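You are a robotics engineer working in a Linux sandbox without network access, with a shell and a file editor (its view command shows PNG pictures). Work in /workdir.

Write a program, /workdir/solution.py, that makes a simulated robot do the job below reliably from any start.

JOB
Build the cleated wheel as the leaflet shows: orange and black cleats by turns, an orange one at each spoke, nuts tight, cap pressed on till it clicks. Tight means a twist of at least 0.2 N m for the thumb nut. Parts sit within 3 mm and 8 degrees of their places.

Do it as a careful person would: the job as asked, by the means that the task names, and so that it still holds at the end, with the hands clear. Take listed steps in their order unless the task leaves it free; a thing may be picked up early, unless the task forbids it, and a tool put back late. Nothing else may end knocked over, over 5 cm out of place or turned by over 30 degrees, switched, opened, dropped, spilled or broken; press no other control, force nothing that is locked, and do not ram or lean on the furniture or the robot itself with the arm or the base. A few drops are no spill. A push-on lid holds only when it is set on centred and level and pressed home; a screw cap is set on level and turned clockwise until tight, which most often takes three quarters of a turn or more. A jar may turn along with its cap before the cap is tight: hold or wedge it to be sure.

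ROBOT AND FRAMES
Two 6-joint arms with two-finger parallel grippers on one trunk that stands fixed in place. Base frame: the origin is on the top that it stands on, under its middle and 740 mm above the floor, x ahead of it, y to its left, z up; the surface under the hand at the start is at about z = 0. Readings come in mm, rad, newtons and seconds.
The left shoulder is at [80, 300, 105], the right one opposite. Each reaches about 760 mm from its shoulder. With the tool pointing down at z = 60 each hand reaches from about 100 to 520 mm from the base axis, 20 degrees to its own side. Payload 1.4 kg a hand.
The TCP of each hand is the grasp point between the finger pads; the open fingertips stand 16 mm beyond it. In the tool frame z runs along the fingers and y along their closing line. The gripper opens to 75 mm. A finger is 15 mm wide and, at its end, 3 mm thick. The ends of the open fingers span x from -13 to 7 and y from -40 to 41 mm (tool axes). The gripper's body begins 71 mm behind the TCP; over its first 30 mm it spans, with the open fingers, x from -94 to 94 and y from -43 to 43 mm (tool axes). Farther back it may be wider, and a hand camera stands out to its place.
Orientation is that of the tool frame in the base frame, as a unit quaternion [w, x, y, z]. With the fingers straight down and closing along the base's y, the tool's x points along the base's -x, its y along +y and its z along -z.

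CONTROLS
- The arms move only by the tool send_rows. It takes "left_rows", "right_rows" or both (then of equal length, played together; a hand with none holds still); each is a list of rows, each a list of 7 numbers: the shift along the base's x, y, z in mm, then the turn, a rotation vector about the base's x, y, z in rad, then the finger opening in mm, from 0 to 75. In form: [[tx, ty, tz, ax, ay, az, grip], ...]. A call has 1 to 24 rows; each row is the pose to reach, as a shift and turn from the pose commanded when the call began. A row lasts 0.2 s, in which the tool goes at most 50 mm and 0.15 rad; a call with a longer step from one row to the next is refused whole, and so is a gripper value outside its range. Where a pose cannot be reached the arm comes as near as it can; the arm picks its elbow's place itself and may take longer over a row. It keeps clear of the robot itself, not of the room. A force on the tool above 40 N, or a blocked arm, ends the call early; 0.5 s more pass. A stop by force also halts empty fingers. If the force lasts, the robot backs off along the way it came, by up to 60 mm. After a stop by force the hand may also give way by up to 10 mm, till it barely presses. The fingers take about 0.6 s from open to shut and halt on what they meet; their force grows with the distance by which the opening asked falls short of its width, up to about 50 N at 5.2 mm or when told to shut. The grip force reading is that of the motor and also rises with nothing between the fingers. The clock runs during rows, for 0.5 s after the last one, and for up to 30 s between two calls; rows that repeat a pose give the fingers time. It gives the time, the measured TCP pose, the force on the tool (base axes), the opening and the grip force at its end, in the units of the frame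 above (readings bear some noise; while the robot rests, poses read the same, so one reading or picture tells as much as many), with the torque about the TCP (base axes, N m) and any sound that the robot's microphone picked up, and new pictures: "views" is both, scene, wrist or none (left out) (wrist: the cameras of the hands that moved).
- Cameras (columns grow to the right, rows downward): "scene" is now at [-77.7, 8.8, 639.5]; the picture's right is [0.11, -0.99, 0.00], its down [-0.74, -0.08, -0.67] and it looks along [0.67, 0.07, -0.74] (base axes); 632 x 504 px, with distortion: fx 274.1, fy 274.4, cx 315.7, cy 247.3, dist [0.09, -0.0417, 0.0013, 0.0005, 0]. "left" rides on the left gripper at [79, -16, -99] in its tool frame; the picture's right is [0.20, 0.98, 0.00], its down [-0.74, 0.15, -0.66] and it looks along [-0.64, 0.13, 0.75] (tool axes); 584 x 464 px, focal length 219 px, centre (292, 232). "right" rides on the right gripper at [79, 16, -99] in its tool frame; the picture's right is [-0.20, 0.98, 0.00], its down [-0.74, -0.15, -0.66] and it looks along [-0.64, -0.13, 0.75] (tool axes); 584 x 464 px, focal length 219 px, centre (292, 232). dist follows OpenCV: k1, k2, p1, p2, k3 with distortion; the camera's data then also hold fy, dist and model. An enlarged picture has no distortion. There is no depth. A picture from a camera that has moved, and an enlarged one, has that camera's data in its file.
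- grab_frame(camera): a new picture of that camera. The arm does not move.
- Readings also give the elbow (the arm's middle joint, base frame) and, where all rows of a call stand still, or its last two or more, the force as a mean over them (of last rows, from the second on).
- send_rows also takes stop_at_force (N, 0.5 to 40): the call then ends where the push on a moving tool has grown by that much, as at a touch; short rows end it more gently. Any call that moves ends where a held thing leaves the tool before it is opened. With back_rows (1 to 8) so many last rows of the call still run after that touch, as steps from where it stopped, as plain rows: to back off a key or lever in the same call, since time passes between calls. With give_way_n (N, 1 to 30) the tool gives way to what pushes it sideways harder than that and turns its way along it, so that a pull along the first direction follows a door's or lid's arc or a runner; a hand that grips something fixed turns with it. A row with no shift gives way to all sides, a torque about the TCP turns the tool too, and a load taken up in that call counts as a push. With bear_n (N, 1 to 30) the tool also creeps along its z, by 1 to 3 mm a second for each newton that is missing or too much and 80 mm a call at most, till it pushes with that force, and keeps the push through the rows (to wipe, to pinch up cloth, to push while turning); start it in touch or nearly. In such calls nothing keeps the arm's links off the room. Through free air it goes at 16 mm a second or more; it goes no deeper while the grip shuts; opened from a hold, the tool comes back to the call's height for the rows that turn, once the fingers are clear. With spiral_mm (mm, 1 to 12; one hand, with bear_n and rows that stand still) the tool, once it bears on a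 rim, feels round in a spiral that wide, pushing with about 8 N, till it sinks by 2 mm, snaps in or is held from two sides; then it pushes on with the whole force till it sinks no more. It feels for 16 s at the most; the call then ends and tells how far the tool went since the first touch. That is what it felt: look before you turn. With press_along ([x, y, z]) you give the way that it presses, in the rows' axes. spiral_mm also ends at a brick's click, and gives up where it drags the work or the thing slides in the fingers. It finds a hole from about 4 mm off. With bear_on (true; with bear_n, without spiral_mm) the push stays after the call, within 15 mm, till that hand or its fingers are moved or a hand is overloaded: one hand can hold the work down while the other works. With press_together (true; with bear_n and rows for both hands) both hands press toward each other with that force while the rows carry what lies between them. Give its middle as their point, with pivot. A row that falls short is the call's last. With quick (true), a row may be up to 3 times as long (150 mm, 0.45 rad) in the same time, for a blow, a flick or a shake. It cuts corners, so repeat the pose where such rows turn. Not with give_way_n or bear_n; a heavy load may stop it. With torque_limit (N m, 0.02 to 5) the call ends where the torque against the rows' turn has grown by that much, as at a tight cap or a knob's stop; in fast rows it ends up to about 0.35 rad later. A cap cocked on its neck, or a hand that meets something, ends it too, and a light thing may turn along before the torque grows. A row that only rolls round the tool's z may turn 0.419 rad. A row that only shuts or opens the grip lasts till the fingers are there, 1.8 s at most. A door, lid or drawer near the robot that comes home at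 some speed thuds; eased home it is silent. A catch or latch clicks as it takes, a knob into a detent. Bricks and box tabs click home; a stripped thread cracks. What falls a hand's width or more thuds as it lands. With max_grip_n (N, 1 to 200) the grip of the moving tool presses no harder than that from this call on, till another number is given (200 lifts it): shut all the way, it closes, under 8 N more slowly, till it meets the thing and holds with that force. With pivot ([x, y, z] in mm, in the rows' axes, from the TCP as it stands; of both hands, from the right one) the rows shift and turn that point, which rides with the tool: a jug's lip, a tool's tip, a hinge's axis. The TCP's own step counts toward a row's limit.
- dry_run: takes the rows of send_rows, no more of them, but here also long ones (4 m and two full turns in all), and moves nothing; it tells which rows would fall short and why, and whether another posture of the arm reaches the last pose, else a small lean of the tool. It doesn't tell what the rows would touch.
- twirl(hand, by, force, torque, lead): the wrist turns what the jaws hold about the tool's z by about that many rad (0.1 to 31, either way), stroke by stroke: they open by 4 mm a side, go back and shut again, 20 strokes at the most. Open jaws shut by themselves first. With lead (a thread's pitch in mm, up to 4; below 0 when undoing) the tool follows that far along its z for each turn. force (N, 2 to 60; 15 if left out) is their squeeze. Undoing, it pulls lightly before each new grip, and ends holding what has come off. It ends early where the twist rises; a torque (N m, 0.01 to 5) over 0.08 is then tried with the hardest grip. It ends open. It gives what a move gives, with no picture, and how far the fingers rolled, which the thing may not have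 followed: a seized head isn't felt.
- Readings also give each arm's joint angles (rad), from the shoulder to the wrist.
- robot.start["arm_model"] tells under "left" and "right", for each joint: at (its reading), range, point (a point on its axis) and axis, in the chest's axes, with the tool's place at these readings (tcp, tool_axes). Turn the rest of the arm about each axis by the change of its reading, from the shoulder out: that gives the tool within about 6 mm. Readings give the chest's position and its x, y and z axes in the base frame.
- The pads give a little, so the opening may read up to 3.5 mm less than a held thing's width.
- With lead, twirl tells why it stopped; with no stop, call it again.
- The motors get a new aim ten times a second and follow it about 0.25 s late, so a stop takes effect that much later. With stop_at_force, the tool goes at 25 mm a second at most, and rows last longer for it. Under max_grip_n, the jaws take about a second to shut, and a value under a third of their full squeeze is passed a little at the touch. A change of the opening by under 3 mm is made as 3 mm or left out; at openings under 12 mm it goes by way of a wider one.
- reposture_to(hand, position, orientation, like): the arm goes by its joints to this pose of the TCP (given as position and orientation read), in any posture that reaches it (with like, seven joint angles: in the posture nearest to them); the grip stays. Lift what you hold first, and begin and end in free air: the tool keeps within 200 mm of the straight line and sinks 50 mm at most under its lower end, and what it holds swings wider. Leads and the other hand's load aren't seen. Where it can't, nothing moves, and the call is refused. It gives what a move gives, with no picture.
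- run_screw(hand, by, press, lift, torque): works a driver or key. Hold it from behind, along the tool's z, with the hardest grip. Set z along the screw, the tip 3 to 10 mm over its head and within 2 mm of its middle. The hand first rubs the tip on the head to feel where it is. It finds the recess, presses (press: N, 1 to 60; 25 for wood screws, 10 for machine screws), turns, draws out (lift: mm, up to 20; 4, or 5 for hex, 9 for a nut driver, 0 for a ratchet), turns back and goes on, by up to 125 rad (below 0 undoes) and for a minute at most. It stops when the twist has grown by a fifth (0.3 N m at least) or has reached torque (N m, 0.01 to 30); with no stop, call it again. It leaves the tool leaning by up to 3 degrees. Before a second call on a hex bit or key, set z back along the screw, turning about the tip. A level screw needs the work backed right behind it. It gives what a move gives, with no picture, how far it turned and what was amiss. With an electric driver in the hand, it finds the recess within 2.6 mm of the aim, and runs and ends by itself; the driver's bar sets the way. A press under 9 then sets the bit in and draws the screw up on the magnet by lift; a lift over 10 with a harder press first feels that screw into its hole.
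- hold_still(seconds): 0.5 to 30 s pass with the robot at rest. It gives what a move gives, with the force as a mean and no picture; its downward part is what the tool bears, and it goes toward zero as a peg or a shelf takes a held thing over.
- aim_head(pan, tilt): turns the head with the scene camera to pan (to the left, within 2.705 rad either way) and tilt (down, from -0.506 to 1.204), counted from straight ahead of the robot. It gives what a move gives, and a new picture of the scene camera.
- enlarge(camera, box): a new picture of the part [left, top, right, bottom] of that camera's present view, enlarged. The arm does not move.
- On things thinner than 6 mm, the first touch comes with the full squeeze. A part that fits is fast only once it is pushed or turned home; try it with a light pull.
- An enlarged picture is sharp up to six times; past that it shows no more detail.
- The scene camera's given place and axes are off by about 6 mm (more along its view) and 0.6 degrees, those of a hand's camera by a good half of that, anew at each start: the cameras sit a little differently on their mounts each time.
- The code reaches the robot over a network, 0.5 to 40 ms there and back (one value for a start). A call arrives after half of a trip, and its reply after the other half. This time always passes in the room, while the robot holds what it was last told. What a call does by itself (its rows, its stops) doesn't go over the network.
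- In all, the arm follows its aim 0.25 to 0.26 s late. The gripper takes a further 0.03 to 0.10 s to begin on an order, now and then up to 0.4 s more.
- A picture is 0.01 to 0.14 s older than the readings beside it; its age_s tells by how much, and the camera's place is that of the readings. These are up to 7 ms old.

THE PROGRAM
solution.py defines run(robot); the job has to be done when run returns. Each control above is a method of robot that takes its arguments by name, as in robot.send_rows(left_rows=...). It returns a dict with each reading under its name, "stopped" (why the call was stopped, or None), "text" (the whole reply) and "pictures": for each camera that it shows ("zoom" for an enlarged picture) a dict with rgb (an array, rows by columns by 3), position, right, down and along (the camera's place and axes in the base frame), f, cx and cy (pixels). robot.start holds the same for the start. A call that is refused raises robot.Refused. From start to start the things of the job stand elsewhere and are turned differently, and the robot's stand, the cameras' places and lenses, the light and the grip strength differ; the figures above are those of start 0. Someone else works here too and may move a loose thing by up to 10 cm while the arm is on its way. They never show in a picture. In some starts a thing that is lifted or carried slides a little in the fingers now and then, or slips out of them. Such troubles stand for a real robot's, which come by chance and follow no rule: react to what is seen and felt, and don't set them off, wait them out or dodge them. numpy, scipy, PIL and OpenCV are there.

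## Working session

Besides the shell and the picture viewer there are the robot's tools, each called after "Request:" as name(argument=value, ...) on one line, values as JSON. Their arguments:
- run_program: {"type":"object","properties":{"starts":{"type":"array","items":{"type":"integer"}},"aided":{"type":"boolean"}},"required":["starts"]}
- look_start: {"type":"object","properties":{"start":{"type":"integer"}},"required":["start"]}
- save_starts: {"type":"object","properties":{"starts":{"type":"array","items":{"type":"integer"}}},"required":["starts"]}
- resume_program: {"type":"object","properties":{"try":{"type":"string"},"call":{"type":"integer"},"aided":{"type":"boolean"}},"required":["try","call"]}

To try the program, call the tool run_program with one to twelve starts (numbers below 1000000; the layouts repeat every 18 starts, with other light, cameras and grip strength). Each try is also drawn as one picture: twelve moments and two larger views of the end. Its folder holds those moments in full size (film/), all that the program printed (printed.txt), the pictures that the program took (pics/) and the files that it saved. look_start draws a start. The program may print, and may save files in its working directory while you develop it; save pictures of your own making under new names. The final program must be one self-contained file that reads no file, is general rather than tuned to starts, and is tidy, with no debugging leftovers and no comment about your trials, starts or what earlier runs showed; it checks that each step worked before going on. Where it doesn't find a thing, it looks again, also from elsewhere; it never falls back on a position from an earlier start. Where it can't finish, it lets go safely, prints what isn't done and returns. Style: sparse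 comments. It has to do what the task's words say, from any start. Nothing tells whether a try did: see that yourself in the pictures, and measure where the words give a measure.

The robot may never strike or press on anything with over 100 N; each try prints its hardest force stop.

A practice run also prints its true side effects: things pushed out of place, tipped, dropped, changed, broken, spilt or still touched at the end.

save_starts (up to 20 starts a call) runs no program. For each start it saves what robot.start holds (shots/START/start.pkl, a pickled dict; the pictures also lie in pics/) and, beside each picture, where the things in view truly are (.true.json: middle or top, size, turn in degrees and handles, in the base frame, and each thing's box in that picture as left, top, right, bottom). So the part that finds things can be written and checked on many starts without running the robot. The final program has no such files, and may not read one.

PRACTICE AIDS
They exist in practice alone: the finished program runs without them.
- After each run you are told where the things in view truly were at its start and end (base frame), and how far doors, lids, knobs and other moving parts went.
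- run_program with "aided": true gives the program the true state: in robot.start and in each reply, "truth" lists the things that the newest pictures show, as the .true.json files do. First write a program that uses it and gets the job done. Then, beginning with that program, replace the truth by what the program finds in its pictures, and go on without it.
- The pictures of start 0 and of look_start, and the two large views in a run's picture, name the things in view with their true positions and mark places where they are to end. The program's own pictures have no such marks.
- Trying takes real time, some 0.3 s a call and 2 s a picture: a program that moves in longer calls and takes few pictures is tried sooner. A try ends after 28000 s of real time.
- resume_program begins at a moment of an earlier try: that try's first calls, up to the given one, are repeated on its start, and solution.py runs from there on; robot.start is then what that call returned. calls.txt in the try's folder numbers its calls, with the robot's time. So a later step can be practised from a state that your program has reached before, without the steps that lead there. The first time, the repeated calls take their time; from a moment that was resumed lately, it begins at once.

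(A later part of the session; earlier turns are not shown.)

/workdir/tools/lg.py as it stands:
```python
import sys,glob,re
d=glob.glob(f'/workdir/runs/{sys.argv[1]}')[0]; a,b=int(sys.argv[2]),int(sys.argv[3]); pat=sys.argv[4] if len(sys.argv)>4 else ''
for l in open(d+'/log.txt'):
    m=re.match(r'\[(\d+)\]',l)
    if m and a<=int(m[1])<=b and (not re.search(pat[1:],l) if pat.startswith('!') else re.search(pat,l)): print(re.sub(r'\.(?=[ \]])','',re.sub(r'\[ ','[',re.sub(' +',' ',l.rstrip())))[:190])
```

```bash
cd /workdir && wc -l p/*.py && python3 tools/lg.py 040_start5 0 9999 dry_run | cut -c1-260 | head -30
```

```text
  121 p/1_geometry.py
  349 p/2_shapes.py
  180 p/3_vision.py
  117 p/4_belief.py
  224 p/5_arm.py
  190 p/6_scene.py
  226 p/7_paths.py
  391 p/8_job.py
 1798 total
[22] dry_run ['left hand would fall short: row 22, 23, 24 (row 22: joint 4 at its end (1 is at the shoulder); short by 15.0 mm and 5.882 rad; another posture of the arm reaches the last pose
[23] dry_run ['left hand would fall short: row 22, 23, 24 (row 22: joint 4 at its end (1 is at the shoulder); short by 15.0 mm and 5.882 rad; another posture of the arm reaches the last pose
[24] dry_run ['left hand would fall short: row 22, 23, 24 (row 22: joint 4 at its end (1 is at the shoulder); short by 15.0 mm and 5.882 rad; another posture of the arm reaches the last pose
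[25] dry_run ['left hand would fall short: row 22, 23, 24 (row 22: joint 4 at its end (1 is at the shoulder); short by 15.0 mm and 5.882 rad; another posture of the arm reaches the last pose
[26] dry_run ['left hand would fall short: row 21, 22, 23, 24 (row 21: joint 4 at its end (1 is at the shoulder); short by 8.0 mm and 6.039 rad; another posture of the arm reaches the last p
[27] dry_run ['left hand would fall short: row 21 (row 21: joint 4 at its end (1 is at the shoulder); short by 17.0 mm and 5.917 rad; another posture of the arm reaches the last pose)'] None
[28] dry_run ['left hand would fall short: row 22, 23, 24 (row 22: joint 4 at its end (1 is at the shoulder); short by 7.0 mm and 5.986 rad; another posture of the arm reaches the last pose)
[29] dry_run ['left hand would fall short: row 20 (row 20: joint 4 at its end (1 is at the shoulder); short by 11.0 mm and 6.021 rad; another posture of the arm reaches the last pose)'] None
[30] dry_run ['left hand would fall short: row 22, 23, 24 (row 22: joint 4 at its end (1 is at the shoulder); short by 15.0 mm and 5.882 rad; another posture of the arm reaches the last pose
[31] dry_run ['left hand would fall short: row 22, 23, 24 (row 22: joint 4 at its end (1 is at the shoulder); short by 7.0 mm and 5.986 rad; another posture of the arm reaches the last pose)
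[32] dry_run ['left hand would fall short: row 21, 22, 23, 24 (row 21: joint 4 at its end (1 is at the shoulder); short by 14.0 mm and 5.934 rad; another posture of the arm reaches the last 
[33] dry_run ['left hand would fall short: row 21 (row 21: joint 4 at its end (1 is at the shoulder); short by 15.0 mm and 5.917 rad; another posture of the arm reaches the last pose)'] None
[34] dry_run ['left hand would fall short: row 22, 23, 24 (row 22: joint 4 at its end (1 is at the shoulder); short by 9.0 mm and 5.986 rad; another posture of the arm reaches the last pose)
[35] dry_run ['left hand would fall short: row 21, 22, 23, 24 (row 21: joint 4 at its end (1 is at the shoulder); short by 15.0 mm and 5.899 rad; another posture of the arm reaches the last 
[36] dry_run ['left hand would fall short: row 20, 21, 22, 23, 24 (row 20: joint 4 at its end (1 is at the shoulder); short by 16.0 mm and 5.934 rad; another posture of the arm reaches the l
[37] dry_run ['left hand would fall short: row 22, 23, 24 (row 22: joint 4 at its end (1 is at the shoulder); short by 9.0 mm and 5.986 rad; another posture of the arm reaches the last pose)
[38] dry_run ["left hand would fall short: row 20 (row 20: the arm can't take that pose from this posture; short by 20.0 mm and 5.952 rad; another posture of the arm reaches the last pose)"]
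[39] dry_run ['left hand would fall short: row 20 (row 20: joint 4 at its end (1 is at the shoulder); short by 15.0 mm and 5.917 rad; another posture of the arm reaches the last pose)'] None
[40] dry_run ['left hand would fall short: row 21, 22, 23, 24 (row 21: joint 4 at its end (1 is at the shoulder); short by 15.0 mm and 5.969 rad; another posture of the arm reaches the last 
[41] dry_run ['left hand would fall short: row 21, 22, 23, 24 (row 21: joint 4 at its end (1 is at the shoulder); short by 17.0 mm and 5.882 rad; another posture of the arm reaches the last 
[42] dry_run ["left hand would fall short: row 21 (row 21: the arm can't take that pose from this posture; short by 14.0 mm and 5.952 rad; another posture of the arm reaches the last pose)"]
[43] dry_run ['left hand would fall short: row 20, 21, 22, 23, 24 (row 20: joint 4 at its end (1 is at the shoulder); short by 14.0 mm and 5.899 rad; another posture of the arm reaches the l
[44] dry_run ['left hand would fall short: row 21, 22, 23, 24 (row 21: joint 4 at its end (1 is at the shoulder); short by 16.0 mm and 5.603 rad; another posture of the arm reaches the last 
[45] dry_run ['left hand would fall short: row 20 (row 20: joint 4 at its end (1 is at the shoulder); short by 14.0 mm and 5.934 rad; another posture of the arm reaches the last pose)'] None
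[46] dry_run ['left hand would fall short: row 21, 22, 23, 24 (row 21: joint 4 at its end (1 is at the shoulder); short by 7.0 mm and 6.021 rad; another posture of the arm reaches the last p
[66] dry_run ['right hand would fall short: row 19, 20, 21, 22, 23, 24 (row 19: joint 6 at its end (1 is at the shoulder); short by 6.0 mm and 2.705 rad; another posture of the arm reaches t
[67] dry_run ['right hand would fall short: row 19, 20, 21, 22, 23, 24 (row 19: joint 6 at its end (1 is at the shoulder); short by 6.0 mm and 2.705 rad; another posture of the arm reaches t
[68] dry_run ['right hand would fall short: row 19, 20, 21, 22, 23, 24 (row 19: joint 6 at its end (1 is at the shoulder); short by 6.0 mm and 2.705 rad; another posture of the arm reaches t
[69] dry_run ['right hand would fall short: row 19, 20, 21, 22, 23, 24 (row 19: joint 6 at its end (1 is at the shoulder); short by 6.0 mm and 2.705 rad; another posture of the arm reaches t
[70] dry_run ['right hand would fall short: row 18, 19, 20, 21, 22, 23, 24 (row 18: joint 4 at its end (1 is at the shoulder); short by 11.0 mm and 5.725 rad; another posture of the arm reacTraceback (most recent call last):
  File "/workdir/tools/lg.py", line 5, in <module>
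    if m and a<=int(m[1])<=b and (not re.search(pat[1:],l) if pat.startswith('!') else re.search(pat,l)): print(re.sub(r'\.(?=[ \]])','',re.sub(r'\[ ','[',re.sub(' +',' ',l.rstrip())))[:190])
                                                                                                          ~~~~~^^^^^^^^^^^^^^^^^^^^^^^^^^^^^^^^^^^^^^^^^^^^^^^^^^^^^^^^^^^^^^^^^^^^^^^^^^^^^^^^
BrokenPipeError: [Errno 32] Broken pipe
```

```bash
cd /workdir && cat tools/dbg.py tools/full.py tools/load.py tools/lg.py tools/ev.sh
```

```text
"""dev hooks: logging, overlays, checkpoints"""
import sys,time,pickle,os,traceback
sys.path.insert(0,'/workdir/tools')
from load import load
S=load()
import numpy as np,cv2
np.set_printoptions(precision=2,suppress=True,linewidth=200)
K=np.array([1,1,1,1e3,1e3,1e3])
class St: n=0; pic=0; truth=[]; t0=time.process_time(); last=None; rows=[]; m=[]
def log(*a):
    with open('log.txt','a') as f: print(f'[{St.n}]',*a,file=f)
class Rob:
    def __init__(s,r): s.r=r; s.start=r.start; s.Refused=r.Refused
    def __getattr__(s,name):
        f=getattr(s.r,name)
        def call(**k):
            St.n+=1
            r=f(**k)
            if r.get('truth'): St.truth=r['truth']
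            x=[l for l in r['text'].split('\n') if l and not l.startswith(('left_','right_','time_s','chest','head pan','stops so far')) and 'joints allow' not in l and 'of its own' not in l]
            if x and name not in('enlarge','grab_frame') and 'every row' not in x[0]: log(name,x,r.get('stopped'))
            return r
        return call
def wrap(cls,name,after=None,before=None):
    f=getattr(cls,name)
    def g(s,*a,**k):
        if before: before(s,*a,**k)
        r=f(s,*a,**k)
        if after: after(s,r,*a,**k)
        return r
    setattr(cls,name,g)
def fit_after(v,r,edges,T,x,prior,w): St.last=(edges,T@S.twist(r[0]),r[2])
wrap(S.View,'fit',fit_after)
def overlay(view,tag):
    edges,T,sup=St.last
    im=view.rgb.clip(0,255).astype('u1').copy()
    for p,a in zip(view.pixel(S.apply(T,edges[:,:3])),sup):
        cv2.circle(im,tuple(int(v) for v in np.clip(np.round(p*16),-1e6,1e6)),16,(0,255,0) if a>.3 else (255,0,255),-1,cv2.LINE_AA,4)
    os.makedirs('ov',exist_ok=True); St.pic+=1
    cv2.imwrite(f'ov/{St.pic:03d}.jpg',im[...,::-1],[1,88])
def xyz(T): return np.r_[T[:3,3],np.degrees(np.arctan2(T[1,0],T[0,0])),np.degrees(np.arccos(min(1,T[2,2])))].round(1)
def match_after(s,r,view,eye,part,loose=None):
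    if r[1] is None: log('  match',eye.name,part.shape.name,'hidden'); return
    overlay(view,''); T,x,info,prior=r[1]
    St.m.append(dict(k=St.pic,n=St.n,eye=eye.name,name=part.shape.name,T=T,x=x,info=info,f=view.f,c=view.centre,given=view.given,gain=view.gain,cam=eye.at(),held=isinstance(part.parent,S.Arm),sup=r[0],q={a.name:(a.q,a.play) for a in s.arms},fingers=[a.at()@F for a in s.arms for F in a.fingers()]))
    log(f'  match#{St.pic}',eye.name,part.shape.name,'loose'*(loose is not None),f'sup {r[0]:.2f} col {s.coloured:.2f} n {len(St.last[0])} chi {x@prior@x:.1f}',(x*K).round(1))
wrap(S.Scene,'match',match_after)
def fing_after(s,r,arm,view): overlay(view,''); log(f'fingers#{St.pic}',arm.name,St.last[2].mean().round(2),s.belief.x[arm.eye.block]*K)
wrap(S.Scene,'measure_fingers',fing_after)
wrap(S.Scene,'find',lambda s,r,part,eye,view:log('find',part.shape.name,eye.name,r,xyz(part.at())))
def follow_before(s,w,*a,**k): St.q0=s.joints(); St.sag=s.sag.copy()
def follow_after(s,r,w,speed=200,push=None,**k):
    free=push is None
    T=s.chain(np.array(w[-1]))[-1]; A=s.chain(s.joints())[-1]
    St.rows.append((St.n,s.name,St.q0,np.array(w),s.joints(),s.solve(s.aim)[0],s.q,St.sag,free,s.reading('contact_force'),s.reading('moment')))
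    log('  move',s.name,len(w),T[:3,3].round(0),'err',(A-T)[:3,3].round(1),((s.joints()-w[-1])*1e3).round(0),'F',s.reading('contact_force'))
wrap(S.Arm,'follow',follow_after,follow_before)
SH={v.name:v for v in vars(S).values() if isinstance(v,S.Shape)}
def save(job,name):
    class P(pickle.Pickler):
        def persistent_id(s,o):
            if isinstance(o,S.Shape): return o.name
            if isinstance(o,Rob): return 'ROB'
    for e in [job.head]+[a.eye for a in job.arms]:
        v=e.first; v.rgb=v.tone=None; v.blurs={}; v.maps={}; v.masks={}
    os.makedirs('ck',exist_ok=True)
    with open(f'ck/{St.n}.pkl','wb') as f: P(f).dump((job,St.n))
    log('CHECKPOINT',name,St.n,f'cpu {time.process_time()-St.t0:.0f}')
def restore(path,rob):
    class U(pickle.Unpickler):
        def persistent_load(s,i): return rob if i=='ROB' else SH[i]
    job,St.n=U(open(path,'rb')).load(); return job
def guard(f):
    def run(robot):
        try: f(Rob(robot))
        except Exception: log(traceback.format_exc()); print(traceback.format_exc()[-250:])
        pickle.dump(St.rows,open('rows.pkl','wb')); pickle.dump(St.m,open('m.pkl','wb')); log(f'cpu {time.process_time()-St.t0:.0f}')
    return run
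S.Arm.note=S.Job.note=lambda s,*a:log(*a)
wrap(S.Arm,'grip',lambda s,r,*a,**k:log('  grip',s.name,a,s.reading('opening'),s.reading('grip_force')))
S.Job.note=lambda s,*a:save(s,'') if a[0]=='CK' else log(*a)

wrap(S.Workspace,'locate',lambda s,r,part,p:log('LOCATE',part.shape.name,p.round(),part.found,part.middle().round(1),part.at()[:3,2].round(2)))
def rest(job):
    """goes on from a checkpoint"""
    for parts,seats in job.steps():
        done=[p for p in parts if p.seat]
        job.install([p for p in parts if not p.seat],[s for s in seats if not any(np.allclose(s.local,p.seat.local) for p in done)])
import sys; sys.path.insert(0,'/workdir/tools')
def run(robot):
    import dbg
    from dbg import S,log,np,K,cv2
    @dbg.guard
    def main(r):
        job=S.Job(r); job.build()
        job.park_both()
        job.head.whole(); log('DONE'); print('DONE')
    main(robot)
import glob,sys,types,os
def load(upto='9'):
    m=types.ModuleType('sol'); sys.modules['sol']=m
    for f in sorted(glob.glob('/workdir/p/[0-9]*.py')):
        if os.path.basename(f)[0]<=upto: exec(compile(open(f).read(),f,'exec'),m.__dict__)
    return m
import sys,glob,re
d=glob.glob(f'/workdir/runs/{sys.argv[1]}')[0]; a,b=int(sys.argv[2]),int(sys.argv[3]); pat=sys.argv[4] if len(sys.argv)>4 else ''
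for l in open(d+'/log.txt'):
    m=re.match(r'\[(\d+)\]',l)
    if m and a<=int(m[1])<=b and (not re.search(pat[1:],l) if pat.startswith('!') else re.search(pat,l)): print(re.sub(r'\.(?=[ \]])','',re.sub(r'\[ ','[',re.sub(' +',' ',l.rstrip())))[:190])
#!/bin/bash
# events of runs
for d in /workdir/runs/$1*; do echo "== $(basename $d)"; python3 /workdir/tools/lg.py $(basename $d) ${2:-0} 99999 'TROUBLE|CHECKP|LOCATE|SETDOWN|REFUSED|send_rows|reposture|RIM|DONE|Traceb' | sed -E 's/\[([0-9]+)\] CHECKPOINT.*/\1/; s/(RIM|SETDOWN).*/\1/; s/send_rows .*\(row/(row/; s/; the commanded.*//' | cut -c1-110 | tr '\n' ';' | cut -c1-${3:-1500}; echo; done
```

```bash
cd /workdir && cat p/5_arm.py p/7_paths.py
```

```text
# ---------------------------------------------------------------- the arms

LOW = np.array([-2.583, -1.536, 0.035, -1.536, 0.035, -2.059])
HIGH = np.array([3.019, 2.059, 3.054, 1.536, 3.107, 2.059])
STIFFNESS = np.array([80, 80, 80, 10, 10, 10]) * 1000.0
FRICTION = np.array([6.5, 9, 8.5, 6, 7, 6]) / 1000
BACKLASH = 0.002
BEND = np.array([0, 7, 5, 7, 3, 0]) / 1000  # by which a level link hangs lower than its joint reads
SLACK = [0.6] * 3 + [0.0025] * 3
TCP_FROM_WRIST = np.array([44, 0, 166.3])
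FINGER_BALLS = np.array([(3.5, 1.5, 13.5, 2.5), (-3.5, 1.5, 13.5, 2.5), (3, 2.5, 2, 3), (-6, 2.5, 2, 3), (-15, 2.5, 2, 3),
                         (1, 4, -14, 4.5), (-13, 4, -14, 4.5), (-27, 4, -14, 4.5), (-2, 8, -33, 8), (-22, 8, -33, 8),
                         (-41, 8, -33, 8), (-6, 12, -55, 13), (-28, 12, -55, 13), (-50, 12, -55, 13)])
HAND_BALLS = np.vstack([lattice((-78, -45, -12), (-27, 0, 27), [-87], [17]),
                        [(-44, 0, -125, 38), (-44, 0, -170, 38), (20, 0, -125, 14), (45, 0, -118, 14), (84, 0, -106, 30)]])
FOREARM_BALLS = np.vstack([lattice((245, 196, 147, 98), [0], [55], [42]), [(45, 0, 40, 52), (0, 0, 0, 52)]])
UPPER_ARM_BALLS = lattice([0], [0], (211, 158, 106, 53), [42])


class Arm:
    """An arm with soft joints. Its angles and poses are the true ones, as far as the belief knows them."""

    def __init__(self, robot, belief, name):
        self.robot, self.belief, self.name = robot, belief, name
        self.sign = 1 if name == 'right' else -1
        self.base = np.array([60, -300 * self.sign, 105])
        self.mount = Frame(belief, shift(self.base) @ turn(Y, -0.015), [15, 15, 15, 0.005, 0.008, 0.012])
        self.offsets, self.bends = belief.add([0, 0.012, 0.01, 0.045, 0.035, 0.06]), belief.add(0.6 * BEND)
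        self.slack = belief.add(SLACK)
        self.reply, self.q, self.play, self.snapped = {}, None, 0.0, False
        self.read(robot.start)
        self.aim = self.as_read(self.q)
        self.sag, self.opening, self.held, self.mishaps = np.zeros(6), 75.0, None, []
        self.eye = Eye(robot, belief, name, [3.5] * 3 + [0.005] * 3, self)
        belief.update(self.at, self.aim, covariance([2, 2, 2, 1, 1, 1]))

    def chain(self, q, mount=None):
        """The frames of the six joints, each turning about its own axis in axes(), and of the tool."""
        steps = [(0, 0, 0), (20, 0, 0), (0, 0, 264), (245, 0, 60), (74, 0, 0), (0, 0, 0)]
        turns = np.moveaxis(q - np.array([0, 0, 1, 0, 1, 0]) * np.pi / 2, -1, 0)
        links = [shift(step) @ turn(axis, angle) for step, axis, angle in zip(steps, self.axes(), turns)]
        links[0] = (self.mount.at() if mount is None else mount) @ links[0]
        return list(itertools.accumulate(links + [turn(Y, np.pi / 2) @ shift(TCP_FROM_WRIST)], np.matmul))

    def as_read(self, q):
        return self.chain(q, shift(self.base))[-1]

    def axes(self):
        return [Z * self.sign, Y, Y, Y, -Z * self.sign, X * self.sign]

    def solve(self, T, mount=None):
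        """The joint angles for tool poses and the room left to the joints' ends, below zero where out of reach."""
        T = inv(self.mount.at() if mount is None else mount) @ T
        x, y, z = np.moveaxis(T[..., :3, 3] - T[..., :3, :3] @ TCP_FROM_WRIST, -1, 0)
        azimuth = np.arctan2(y, x)
        M = turn(Z, -azimuth) @ T @ turn(Y, -np.pi / 2)
        pitch = np.arctan2(-M[..., 2, 0], M[..., 0, 0])
        yaw, roll = np.arcsin(np.clip(M[..., 1, 0], -1, 1)), np.arctan2(-M[..., 1, 2], M[..., 1, 1])
        r, h = np.hypot(x, y) - 20 - 74 * np.cos(pitch), z + 74 * np.sin(pitch)
        upper, fore, span = 264, np.hypot(245, 60), np.clip(np.hypot(r, h), 20, 516)
        shoulder = np.arctan2(r, h) - np.arccos((upper ** 2 + span ** 2 - fore ** 2) / (2 * upper * span))
        bend = np.arccos((span ** 2 - upper ** 2 - fore ** 2) / (2 * upper * fore))
        elbow = bend + np.arctan2(60, 245)
        q = np.stack([azimuth * self.sign, shoulder, elbow, pitch - shoulder - elbow + np.pi / 2,
                      np.pi / 2 - yaw * self.sign, roll * self.sign], -1)
        as_read = q - self.error(q, self.belief.x)
        return q, np.minimum(np.minimum(as_read - LOW, HIGH - as_read).min(-1), bend - 0.3)

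    def reach(self, T):
        """The joint angles for a tool pose, leaned or else shifted outward by as little as the joints' ends allow."""
        outward = unit((T[:3, 3] - self.base) * (1, 1, 0))
        for shifts in ([0], np.arange(5, 150, 10)):
            out, lean = lattice(shifts, np.arange(0, 1.2, 0.03)).T
            R = rot(np.outer(lean, np.cross(outward, Z))) @ T[:3, :3]
            q, room = self.solve(pose(R, T[:3, 3] + np.outer(out, outward)))
            if room.max() > 0.012:
                return q[np.argmax(room > 0.012)]
        raise Trouble(f'the {self.name} arm cannot reach')

    def dread(self, q):
        """How near the postures are to those at which something went wrong."""
        return sum((np.exp(-6 * ((q - bad) ** 2).sum(-1)) for bad in self.mishaps), np.zeros(len(q)))

    def error(self, q, x):
        """By how much the true joint angles exceed their readings."""
        lever = np.concatenate([0 * q[..., :1], np.sin(np.cumsum(q[..., 1:4], -1)), np.cos(q[..., 4:])], -1)
        return x[..., self.offsets] + (BEND + x[..., self.bends]) * lever

    def joints(self, x=None):
        return self.q + self.error(self.q, self.belief.x if x is None else x) - np.eye(6)[0] * self.play * BACKLASH

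    def at(self, x=None):
        x = self.belief.x if x is None else x
        return self.chain(self.joints(x), self.mount.at(x))[-1] @ twist(x[..., self.slack])

    def balls(self, q, opening):
        """Centres and radii of balls that cover the fingers, the hand, the forearm and, last, the upper arm."""
        frames = self.chain(q)
        finger = FINGER_BALLS[:, :3] + np.multiply.outer(opening, Y / 2)[..., None, :]
        centres = [apply(frames[-1], P) for P in (finger, finger * (1, -1, 1), HAND_BALLS[:, :3])]
        centres += [apply(frames[2], FOREARM_BALLS[:, :3]), apply(frames[1], UPPER_ARM_BALLS[:, :3])]
        return np.concatenate(centres, -2), np.vstack([FINGER_BALLS, FINGER_BALLS, HAND_BALLS, FOREARM_BALLS, UPPER_ARM_BALLS])[:, 3]

    def fingers(self):
        gap = self.reading('opening') / 2
        return [pose(np.array([X, Z, side * Y]).T, side * gap * Y) for side in (1, -1)]

    def reading(self, name):
        return np.array(self.reply[f'{self.name}_{name}'], float)

    def read(self, reply):
        self.reply.update({key: value for key, value in reply.items() if key != 'pictures'})
        self.snapped |= 'snap' in reply['text']
        rounded = self.as_read(np.delete(self.reading('joint angles'), 2))
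        q = self.solve(pose(rounded[:3, :3], self.reading('position')), shift(self.base))[0]
        if self.q is not None:
            self.play = np.clip(self.play + (q - self.q)[0] / BACKLASH, -1, 1)
            self.belief.fade(self.slack, 0.985 * np.exp(-norm(q - self.q)), SLACK)
        self.q = q

    def rows(self, poses):
        rows = np.c_[(poses - self.aim)[:, :3, 3], rotvec(poses[:, :3, :3] @ self.aim[:3, :3].T), [self.opening] * len(poses)]
        return {f'{self.name}_rows': rows.tolist()}

    def send(self, poses, **options):
        path = [self.aim]
        for T in poses:
            last = path[-1]
            step, swing = (T - last)[:3, 3], rotvec(T[:3, :3] @ last[:3, :3].T)
            pieces = int(max(norm(step) / 48, norm(swing) / (0.4 if options.get('quick') else 0.125))) + 1
            path += [pose(rot(swing * k) @ last[:3, :3], last[:3, 3] + step * k) for k in np.arange(1, pieces + 1) / pieces]
        for first in range(1, len(path), 20):
            part = np.array(path[first:first + 20])
            reply = self.robot.send_rows(**self.rows(part), **options)
            self.read(reply)
            self.aim = part[-1]
            if reply['stopped'] or 'out of reach' in reply['text']:
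                self.resume()
                raise Trouble(f"the {self.name} arm stopped: {reply['stopped'] or 'out of reach'}")

    def yielding(self, q, force, moment=(0, 0, 0)):
        """How far the joints give under a force and moment on the TCP."""
        frames = self.chain(q)
        return np.array([(F[:3, :3] @ axis) @ (np.cross((frames[-1] - F)[:3, 3], force) + 1000 * np.array(moment))
                         for F, axis in zip(frames, self.axes())]) / STIFFNESS

    def droop(self, q, push=0):
        return self.sag + self.yielding(q, Z * ((self.held.shape.weight if self.held else 0) - push))

    def resume(self):
        """After a stop the robot has changed the commanded pose; this makes it a known one again."""
        self.aim = self.as_read(self.q - self.yielding(self.q, self.reading('contact_force'), self.reading('moment')))
        for rise in (0, 20, 50):
            q = self.reach(up(rise) @ self.at())
            aim = self.as_read(q - self.error(q, self.belief.x) + self.sag)
            quaternion = np.roll(Rotation.from_matrix(aim[:3, :3]).as_quat(), 1)
            with contextlib.suppress(self.robot.Refused):
                self.read(self.robot.reposture_to(hand=self.name, position=aim[:3, 3].tolist(), orientation=quaternion.tolist(),
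                                                  like=self.reading('joint angles').tolist()))
                self.aim = aim
                return

    def commands(self, waypoints, speed=200, push=0, rate=0.55):
        """The poses to ask for on a way through joint waypoints, leading each joint by its friction."""
        start = self.joints()
        q = dense([start, *waypoints], 12)
        T = self.chain(q)[-1]
        steps = untwist(inv(T[:-1]) @ T[1:])
        rows = np.r_[0, np.cumsum(5 * np.maximum(norm(steps[:, :3], axis=1) / speed, norm(steps[:, 3:], axis=1) / rate) + 1e-9)]
        n = np.arange(int(rows[-1]) + 3)
        pace = np.cumsum(np.minimum(np.minimum(n, n[::-1]) + 1, 3))
        q = np.array([np.interp(pace / pace[-1] * rows[-1], rows, joint) for joint in q.T]).T
        way = np.clip(np.diff(q, axis=0, prepend=[start]) / 1e-4, -1, 1)
        return self.as_read(np.clip(q - self.error(q, self.belief.x) + self.droop(q[-1], push) + FRICTION * way, LOW, HIGH))

    def allows(self, waypoints):
        poses = self.commands(waypoints)
        with contextlib.suppress(self.robot.Refused):
            return 'fall short' not in self.robot.dry_run(**self.rows(poses[np.linspace(0, len(poses) - 1, 24).astype(int)]))['text']

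    def follow(self, waypoints, speed=200, push=None, rate=0.55):
        """Moves through joint waypoints. push is a downward force, where the tool is in touch."""
        self.send(self.commands(waypoints, speed, push or 0, rate), quick=rate > 0.6)
        if push is None:
            self.sag = np.clip(self.sag + 0.12 * np.clip(waypoints[-1] - self.joints(), -0.02, 0.02), -0.06, 0.06)

    def glide(self, T, speed=80, push=None):
        """Moves the tool to a pose in a straight line."""
        here = self.at()
        way = untwist(inv(here) @ T)
        shares = np.linspace(0, 1, int(norm(way[:3]) / 10) + 2)[1:]
        unslack = inv(twist(self.belief.x[self.slack]))
        self.follow([self.reach(here @ twist(share * way) @ unslack) for share in shares], speed, push)

    def creep(self, T, point, tolerance):
        """Edges the tool toward a pose till a point of it is within the tolerance sideways.

        Every command lands a little off, so each joint is led up to its breakaway in small steps.
        """
        unslack = inv(twist(self.belief.x[self.slack]))
        lead = np.zeros(6)
        for _ in range(8):
            here = self.at()
            gap = (apply(T, point) - apply(here, point))[0]
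            if norm(gap[:2]) < tolerance and abs(gap[2]) < 2.5:
                break
            step = self.solve(shift(gap * (1, 1, abs(gap[2]) > 2)) @ here @ unslack)[0] - self.joints()
            way = np.sign(step) * (abs(step) > tolerance / 600)
            lead = np.where(lead * way > 0, lead + 0.15 * way, 0.45 * way)
            self.send([self.as_read(self.q + self.droop(self.q) + 0.6 * step + lead * FRICTION)])

    def relax(self):
        way = untwist(inv(self.aim) @ self.as_read(self.q + self.sag))
        self.send(self.aim @ twist(np.outer(np.linspace(0.2, 1, 5), way)))

    def holding(self):
        return self.held.seen_from(self)()

    def carry(self, T, speed=80, push=None):
        self.glide(T @ inv(self.holding()), speed, push)

    def grip(self, opening, force=200):
        self.opening = float(np.clip(opening, 0, 75))
        self.send([self.aim] * 3, max_grip_n=force)
# ---------------------------------------------------------------- getting about

MARGIN = 25.0
GUARD = 20.0  # the robot keeps about this far from itself
RESTING = [2.5, 2.5, 0.7, 0.04, 0.04, 0.08]
PROPPED = [2.5, 2.5, 2.5, 0.08, 0.08, 0.08]


def placed(shapes):
    return [(at @ T, size) for shape, at in shapes for T, size in shape.solids]


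class Workspace(Scene):
    """Moves the arms without touching anything."""

    def solids(self, skip=None, floor=-2.0):
        solids = placed(self.body() + [(part.shape, part.at()) for part in self.parts
                                       if part.found and part is not skip and part.parent not in self.arms])
        solids.append((up(floor - 1000), (9000, 9000, 1000, 0)))
        robot = inv(self.table)[:3, 3]
        for way in (X, -X, Y, -Y):
            edge = abs(way[:2]) @ self.table_half
            if edge - robot @ way > 300:
                solids.append((self.table @ shift(way * (edge + 2000)), (2000, 2000, 2000, 0)))
        return solids

    def obstacles(self, arm):
        """What a travelling arm keeps off: the solids, the other arm and the layer in which unseen things may lie."""
        other = self.other(arm)
        centres, radii = other.balls(other.joints(), other.opening)
        own = placed(self.body()) + [(other.at() @ shift((-44, 0, -45)), (50, 50, 70, 0))]
        own += [(shift(centre), (0, 0, r, r)) for centre, r in zip(centres, radii) if r > 20]
        return self.solids(floor=30 if self.stand.found else SPINDLE_TOP) + [(T, (x, y, z, r + GUARD)) for T, (x, y, z, r) in own]

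    def other(self, arm):
        return self.arms[arm is self.arms[0]]

    def nearest_arm(self, point):
        return min(self.arms, key=lambda arm: norm(point - arm.base))

    @staticmethod
    def clearance(arm, q, opening, solids, load=np.zeros((0, 3))):
        """How far the fingers with their load, and the rest of the arm, are from the nearest solid, per posture."""
        centres, radii = arm.balls(q, opening)
        upper_arm, fingers = centres[:, -4:], len(load) + 2 * len(FINGER_BALLS)
        centres = np.concatenate([apply(arm.chain(q)[-1], load), centres[:, :-4]], 1)
        gaps = norm(centres[:, :, None] - upper_arm[:, None], axis=3).min(2) - 45
        gaps[:, -4:] = np.inf
        gaps = np.minimum(gaps, distances(centres, solids, 85)) - np.r_[np.zeros(len(load)), radii[:-4]]
        return gaps[:, :fingers].min(1), gaps[:, fingers:].min(1)

    def travel(self, arm, goal):
        start, solids = arm.joints(), self.obstacles(arm)
        load = apply(arm.holding(), arm.held.shape.corners) if arm.held else np.zeros((0, 3))
        opening = max(arm.opening, arm.reading('opening'))

        def drawn_back(q, rise, pull, aside=0):
            T = arm.chain(q)[-1]
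            inward = unit((arm.base - T[:3, 3]) * (1, 1, 0))
            with contextlib.suppress(Trouble):
                return arm.reach(shift(rise * Z + pull * inward + aside * np.cross(Z, inward)) @ T)
            return q

        def batches():
            yield 1, [[]]
            ends = [(drawn_back(start, *way), drawn_back(goal, *way)) for way in lattice((0, 30, 70, 120), (0, 70, 150))]
            yield 1, [vias for a, b in ends for vias in ([a], [b], [a, b])]
            for tolerance in (10, 20, 1000):
                ways = RANDOM.uniform((-20, -100, -60), (250, 250, 60), (50, 2, 3))
                yield tolerance, [[drawn_back(start, *a), drawn_back(goal, *b)] for a, b in ways]

        def judge(vias):
            q = dense([start, *vias, goal], 24)
            gap = np.minimum(*self.clearance(arm, q, opening, solids, load))
            far = np.r_[0, np.cumsum(norm(np.diff(q, axis=0) * (300, 300, 300, 150, 150, 80), axis=1))]
            need = np.minimum(MARGIN, np.minimum(gap[0] + 0.2 * far, gap[-1] + 0.2 * (far[-1] - far)) - 3)
            lack = np.maximum(need - gap, 0).max() if gap.min() > min(gap[0], gap[-1], 8) - 4 else np.inf
            return far[-1] + 100 * lack, lack, vias

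        routes = []
        for tolerance, batch in batches():
            routes = sorted([*routes, *map(judge, batch)], key=lambda route: (route[1] > tolerance, route[0]))
            for _ in range(min(6, sum(lack <= tolerance for _, lack, _ in routes))):
                way = [*routes.pop(0)[2], goal]
                if arm.allows(way):
                    return arm.follow(way)
        arm.mishaps.append(goal)
        raise Trouble(f'no clear way for the {arm.name} arm')

    def park(self, arm, azimuth=0.0, coming=()):
        """Folds the arm up over its base, facing near the azimuth (outward is positive), clear of the other's postures."""
        other = self.other(arm)
        aside, lean = lattice(np.arange(-1.2, 1.21, 0.2), (0, -0.4, 0.5)).T
        q = np.array([(-azimuth - a, b - 0.35, 1.45 - b, 1.45, np.pi / 2, 0) for a, b in zip(aside, lean)])
        gap = np.minimum(*self.clearance(arm, q, 75, self.obstacles(arm)))
        merit = np.minimum(gap, MARGIN + 3) - abs(aside) - abs(lean)
        for posture in (other.joints(), *coming):
            apart = norm(arm.balls(q, 75)[0][:, :, None] - other.balls(posture, 75)[0], axis=3).min(2)
            merit += 0.05 * np.minimum(apart, 150).sum(1)
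        if norm(q[merit.argmax()] - arm.joints()) > 0.25:
            self.travel(arm, q[merit.argmax()])

    def go(self, arm, goal):
        with contextlib.suppress(Trouble):
            self.park(self.other(arm), 0.3, [goal])
        self.travel(arm, goal)

    def park_both(self, azimuth=0.0):
        for arm in sorted(self.arms, key=lambda arm: arm.at()[2, 3]):
            self.park(arm, azimuth)

    def face(self, arm, point, distance, roll=0.0, slant=0.0):
        """Brings the hand's camera to where it sees a point beyond the fingertips, from aside by the slant."""
        with contextlib.suppress(Trouble):
            self.park(self.other(arm), 0.3)
        outward = unit((point - arm.base) * (1, 1, 0))
        aside = np.cross(Z, outward)
        lean, side, yaw, factor = lattice(np.arange(-0.2, 1.3, 0.2), (-0.5, -0.25, 0, 0.25, 0.5), angles(18), (1, 1.3, 1.7)).T
        R = (turn(aside, -lean) @ turn(outward, side) @ turn(Z, yaw) @ turn(Y, np.pi))[:, :3, :3]
        rays = R @ (-0.23, 0, 0.97) * (distance * factor)[:, None]
        q, room = arm.solve(pose(R, point - rays - R @ arm.eye.local[:3, 3]))
        cost = abs(q[:, 5] - roll) + 2 * norm(unit(rays) - unit(slant * aside - Z), axis=1) + 2 * factor + abs(side)
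        order = np.argsort(np.where(room > 0.05, cost, np.inf))[:min(400, (room > 0.05).sum())]
        if len(order):
            sight = distances(point - rays[order, None] * np.linspace(0.12, 1, 30)[:, None], self.solids(self.stand))
            cost[order] += 3 * (sight.min(1) < 0)
            order = order[np.minimum(*self.clearance(arm, q[order], 75, self.obstacles(arm))) > MARGIN]
        for goal in q[order[np.argsort(cost[order])[:30:10]]]:
            with contextlib.suppress(Trouble):
                arm.opening = 75.0
                self.travel(arm, goal)
                return True
        return False

    def calibrate(self, arm):
        """Learns the arm's errors from views of the stand."""
        for roll in (0, 1.3, -1.3):
            if self.face(arm, self.stand.middle(), 250, roll) and self.look(arm.eye, self.stand):
                self.look(arm.eye, self.stand)
        self.park(arm)

    def likeness(self, view, eye, shape):
        """The pixels in which a fallen part may show, leaving out the found things of its colour."""
        alike = [other for other in SHAPES if other is not PLATE] if shape is BEARING else [shape, LEAFLET]
        return self.open_view(view, eye, alike + [ORANGE, NUT, CAP])

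    def locate(self, part, point):
        """Finds the pose of a part that lies anyhow near a point, from its silhouettes and then its edges."""
        shape, arm, silhouettes = part.shape, self.nearest_arm(point), []

        def picture(eye):
            view = eye.zoom(point, shape.reach + 35)
            mask = np.where(self.likeness(view, eye, shape), view.mask(shape.colours[0][0]), 0.4)
            silhouettes.append((view, eye.at(), mask))

        picture(self.head)
        for side in (1, -1):
            if self.face(arm, point, 170 + shape.reach, side * arm.sign, 0.45 * side):
                picture(arm.eye)
        attitudes = Rotation.random(100, random_state=RANDOM).as_matrix() if not shape.big else rot(np.outer(angles(60), Z))
        propped = climb(shape, pose(attitudes, point) @ shift(-shape.middle), silhouettes, 1)
        propped = [T for T in propped if self.supported(part, T)][:24]
        resting = shift(point * (1, 1, 0)) @ turn(Z, angles(16))
        resting = np.vstack([climb(shape, resting @ rest, silhouettes, [1, 1, 0, 0, 0, 1])[:8] for rest in shape.rests])
        middle = apply((propped or resting)[0], shape.middle)[0]
        views = [(arm.eye.zoom(middle, shape.reach + 25), arm.eye), (silhouettes[0][0], self.head)]
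        flat = self.choose(part, resting, RESTING, views), part.at()
        if not propped or self.choose(part, propped, PROPPED, views) < flat[0] + 0.08:
            part.lay(flat[1], RESTING)
        if self.measure(*views[0], part) and not self.taken(part) and self.face(arm, part.middle(), 150 + shape.reach):
            part.found = self.look(arm.eye, part) > 0.4 and self.supported(part, part.at())

    def supported(self, part, T):
        return abs(distances(apply(T, part.shape.body), self.solids(part, 0)).min()) < 7

    def find_fallen(self, part, eye, view, tried):
        shape, colour, camera = part.shape, part.shape.colours[0][0], eye.at()
        pattern = [(colour, 10, np.vstack([circle(shape.reach * share) for share in (0.15, 0.4 if not shape.big else 0.9)])),
                   ('not ' + colour, 10, circle(shape.reach + 14))]
        points = []
        for T in spots(view, camera, pattern, [0], self.likeness(view, eye, shape), 2):
            ray = np.linspace(T[:3, 3] + 10 * Z, camera[:3, 3], 150)[:100]
            points.append(ray[self.in_sight(view, eye, ray).argmax()])
        for point in points:
            if not part.found and point[2] < 140 and sum(norm(point - other) < 25 for other in tried) < 2:
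                tried.append(point)
                self.locate(part, point)

    def search(self, parts):
        """Looks for parts with the head, then with the hands' cameras wherever the table has been seen least."""
        within = (abs(apply(inv(self.table), GRID)[..., :2]) < self.table_half - 40).all(2)
        likely = np.exp(-norm(GRID - (parts[0] if parts[0].lost else self.stand).middle(), axis=2) / 400)
        unseen = likely * within * (np.min([norm(GRID - arm.base, axis=2) for arm in self.arms], 0) < 550)
        unseen[distances(GRID + Z, self.solids(floor=-100)) < 5] = 0
        tried = []
        for azimuth in [0, 1.0] + [None] * 16:
            if all(part.found for part in parts):
                return
            eyes = [self.head]
            if azimuth is None:
                point = GRID[cheapest(-cv2.GaussianBlur(unseen, (0, 0), 8) * (unseen > 0))]
                unseen[norm(GRID - point, axis=2) < 80] *= 0.3
                arm = self.nearest_arm(point)
                eyes = [arm.eye, self.head] * self.face(arm, point, 280)
            else:
                self.park_both(azimuth)
            for eye in eyes:
                view = eye.whole()
                unseen *= 1 - 0.7 * overhead(view, eye.at(), self.open_view(view, eye, SHAPES), 10)
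                for part in parts:
                    if not part.found and (part.shape.big or not part.lost):
                        self.find(part, eye, view)
                    if not part.found and part.lost:
                        self.find_fallen(part, eye, view, tried)
        if not all(part.found for part in parts):
            raise Trouble('cannot find the ' + ', '.join(part.shape.name for part in parts if not part.found))

    def survey(self):
        for part in (self.leaflet, *self.nuts):
            self.find(part, self.head, self.head.first)
        self.park_both()
        self.find(self.leaflet, self.head, self.head.whole())
        self.search([self.leaflet, self.stand, self.drum])
        for arm in self.arms:
            self.calibrate(arm)
        self.search(self.parts[3:10])
```

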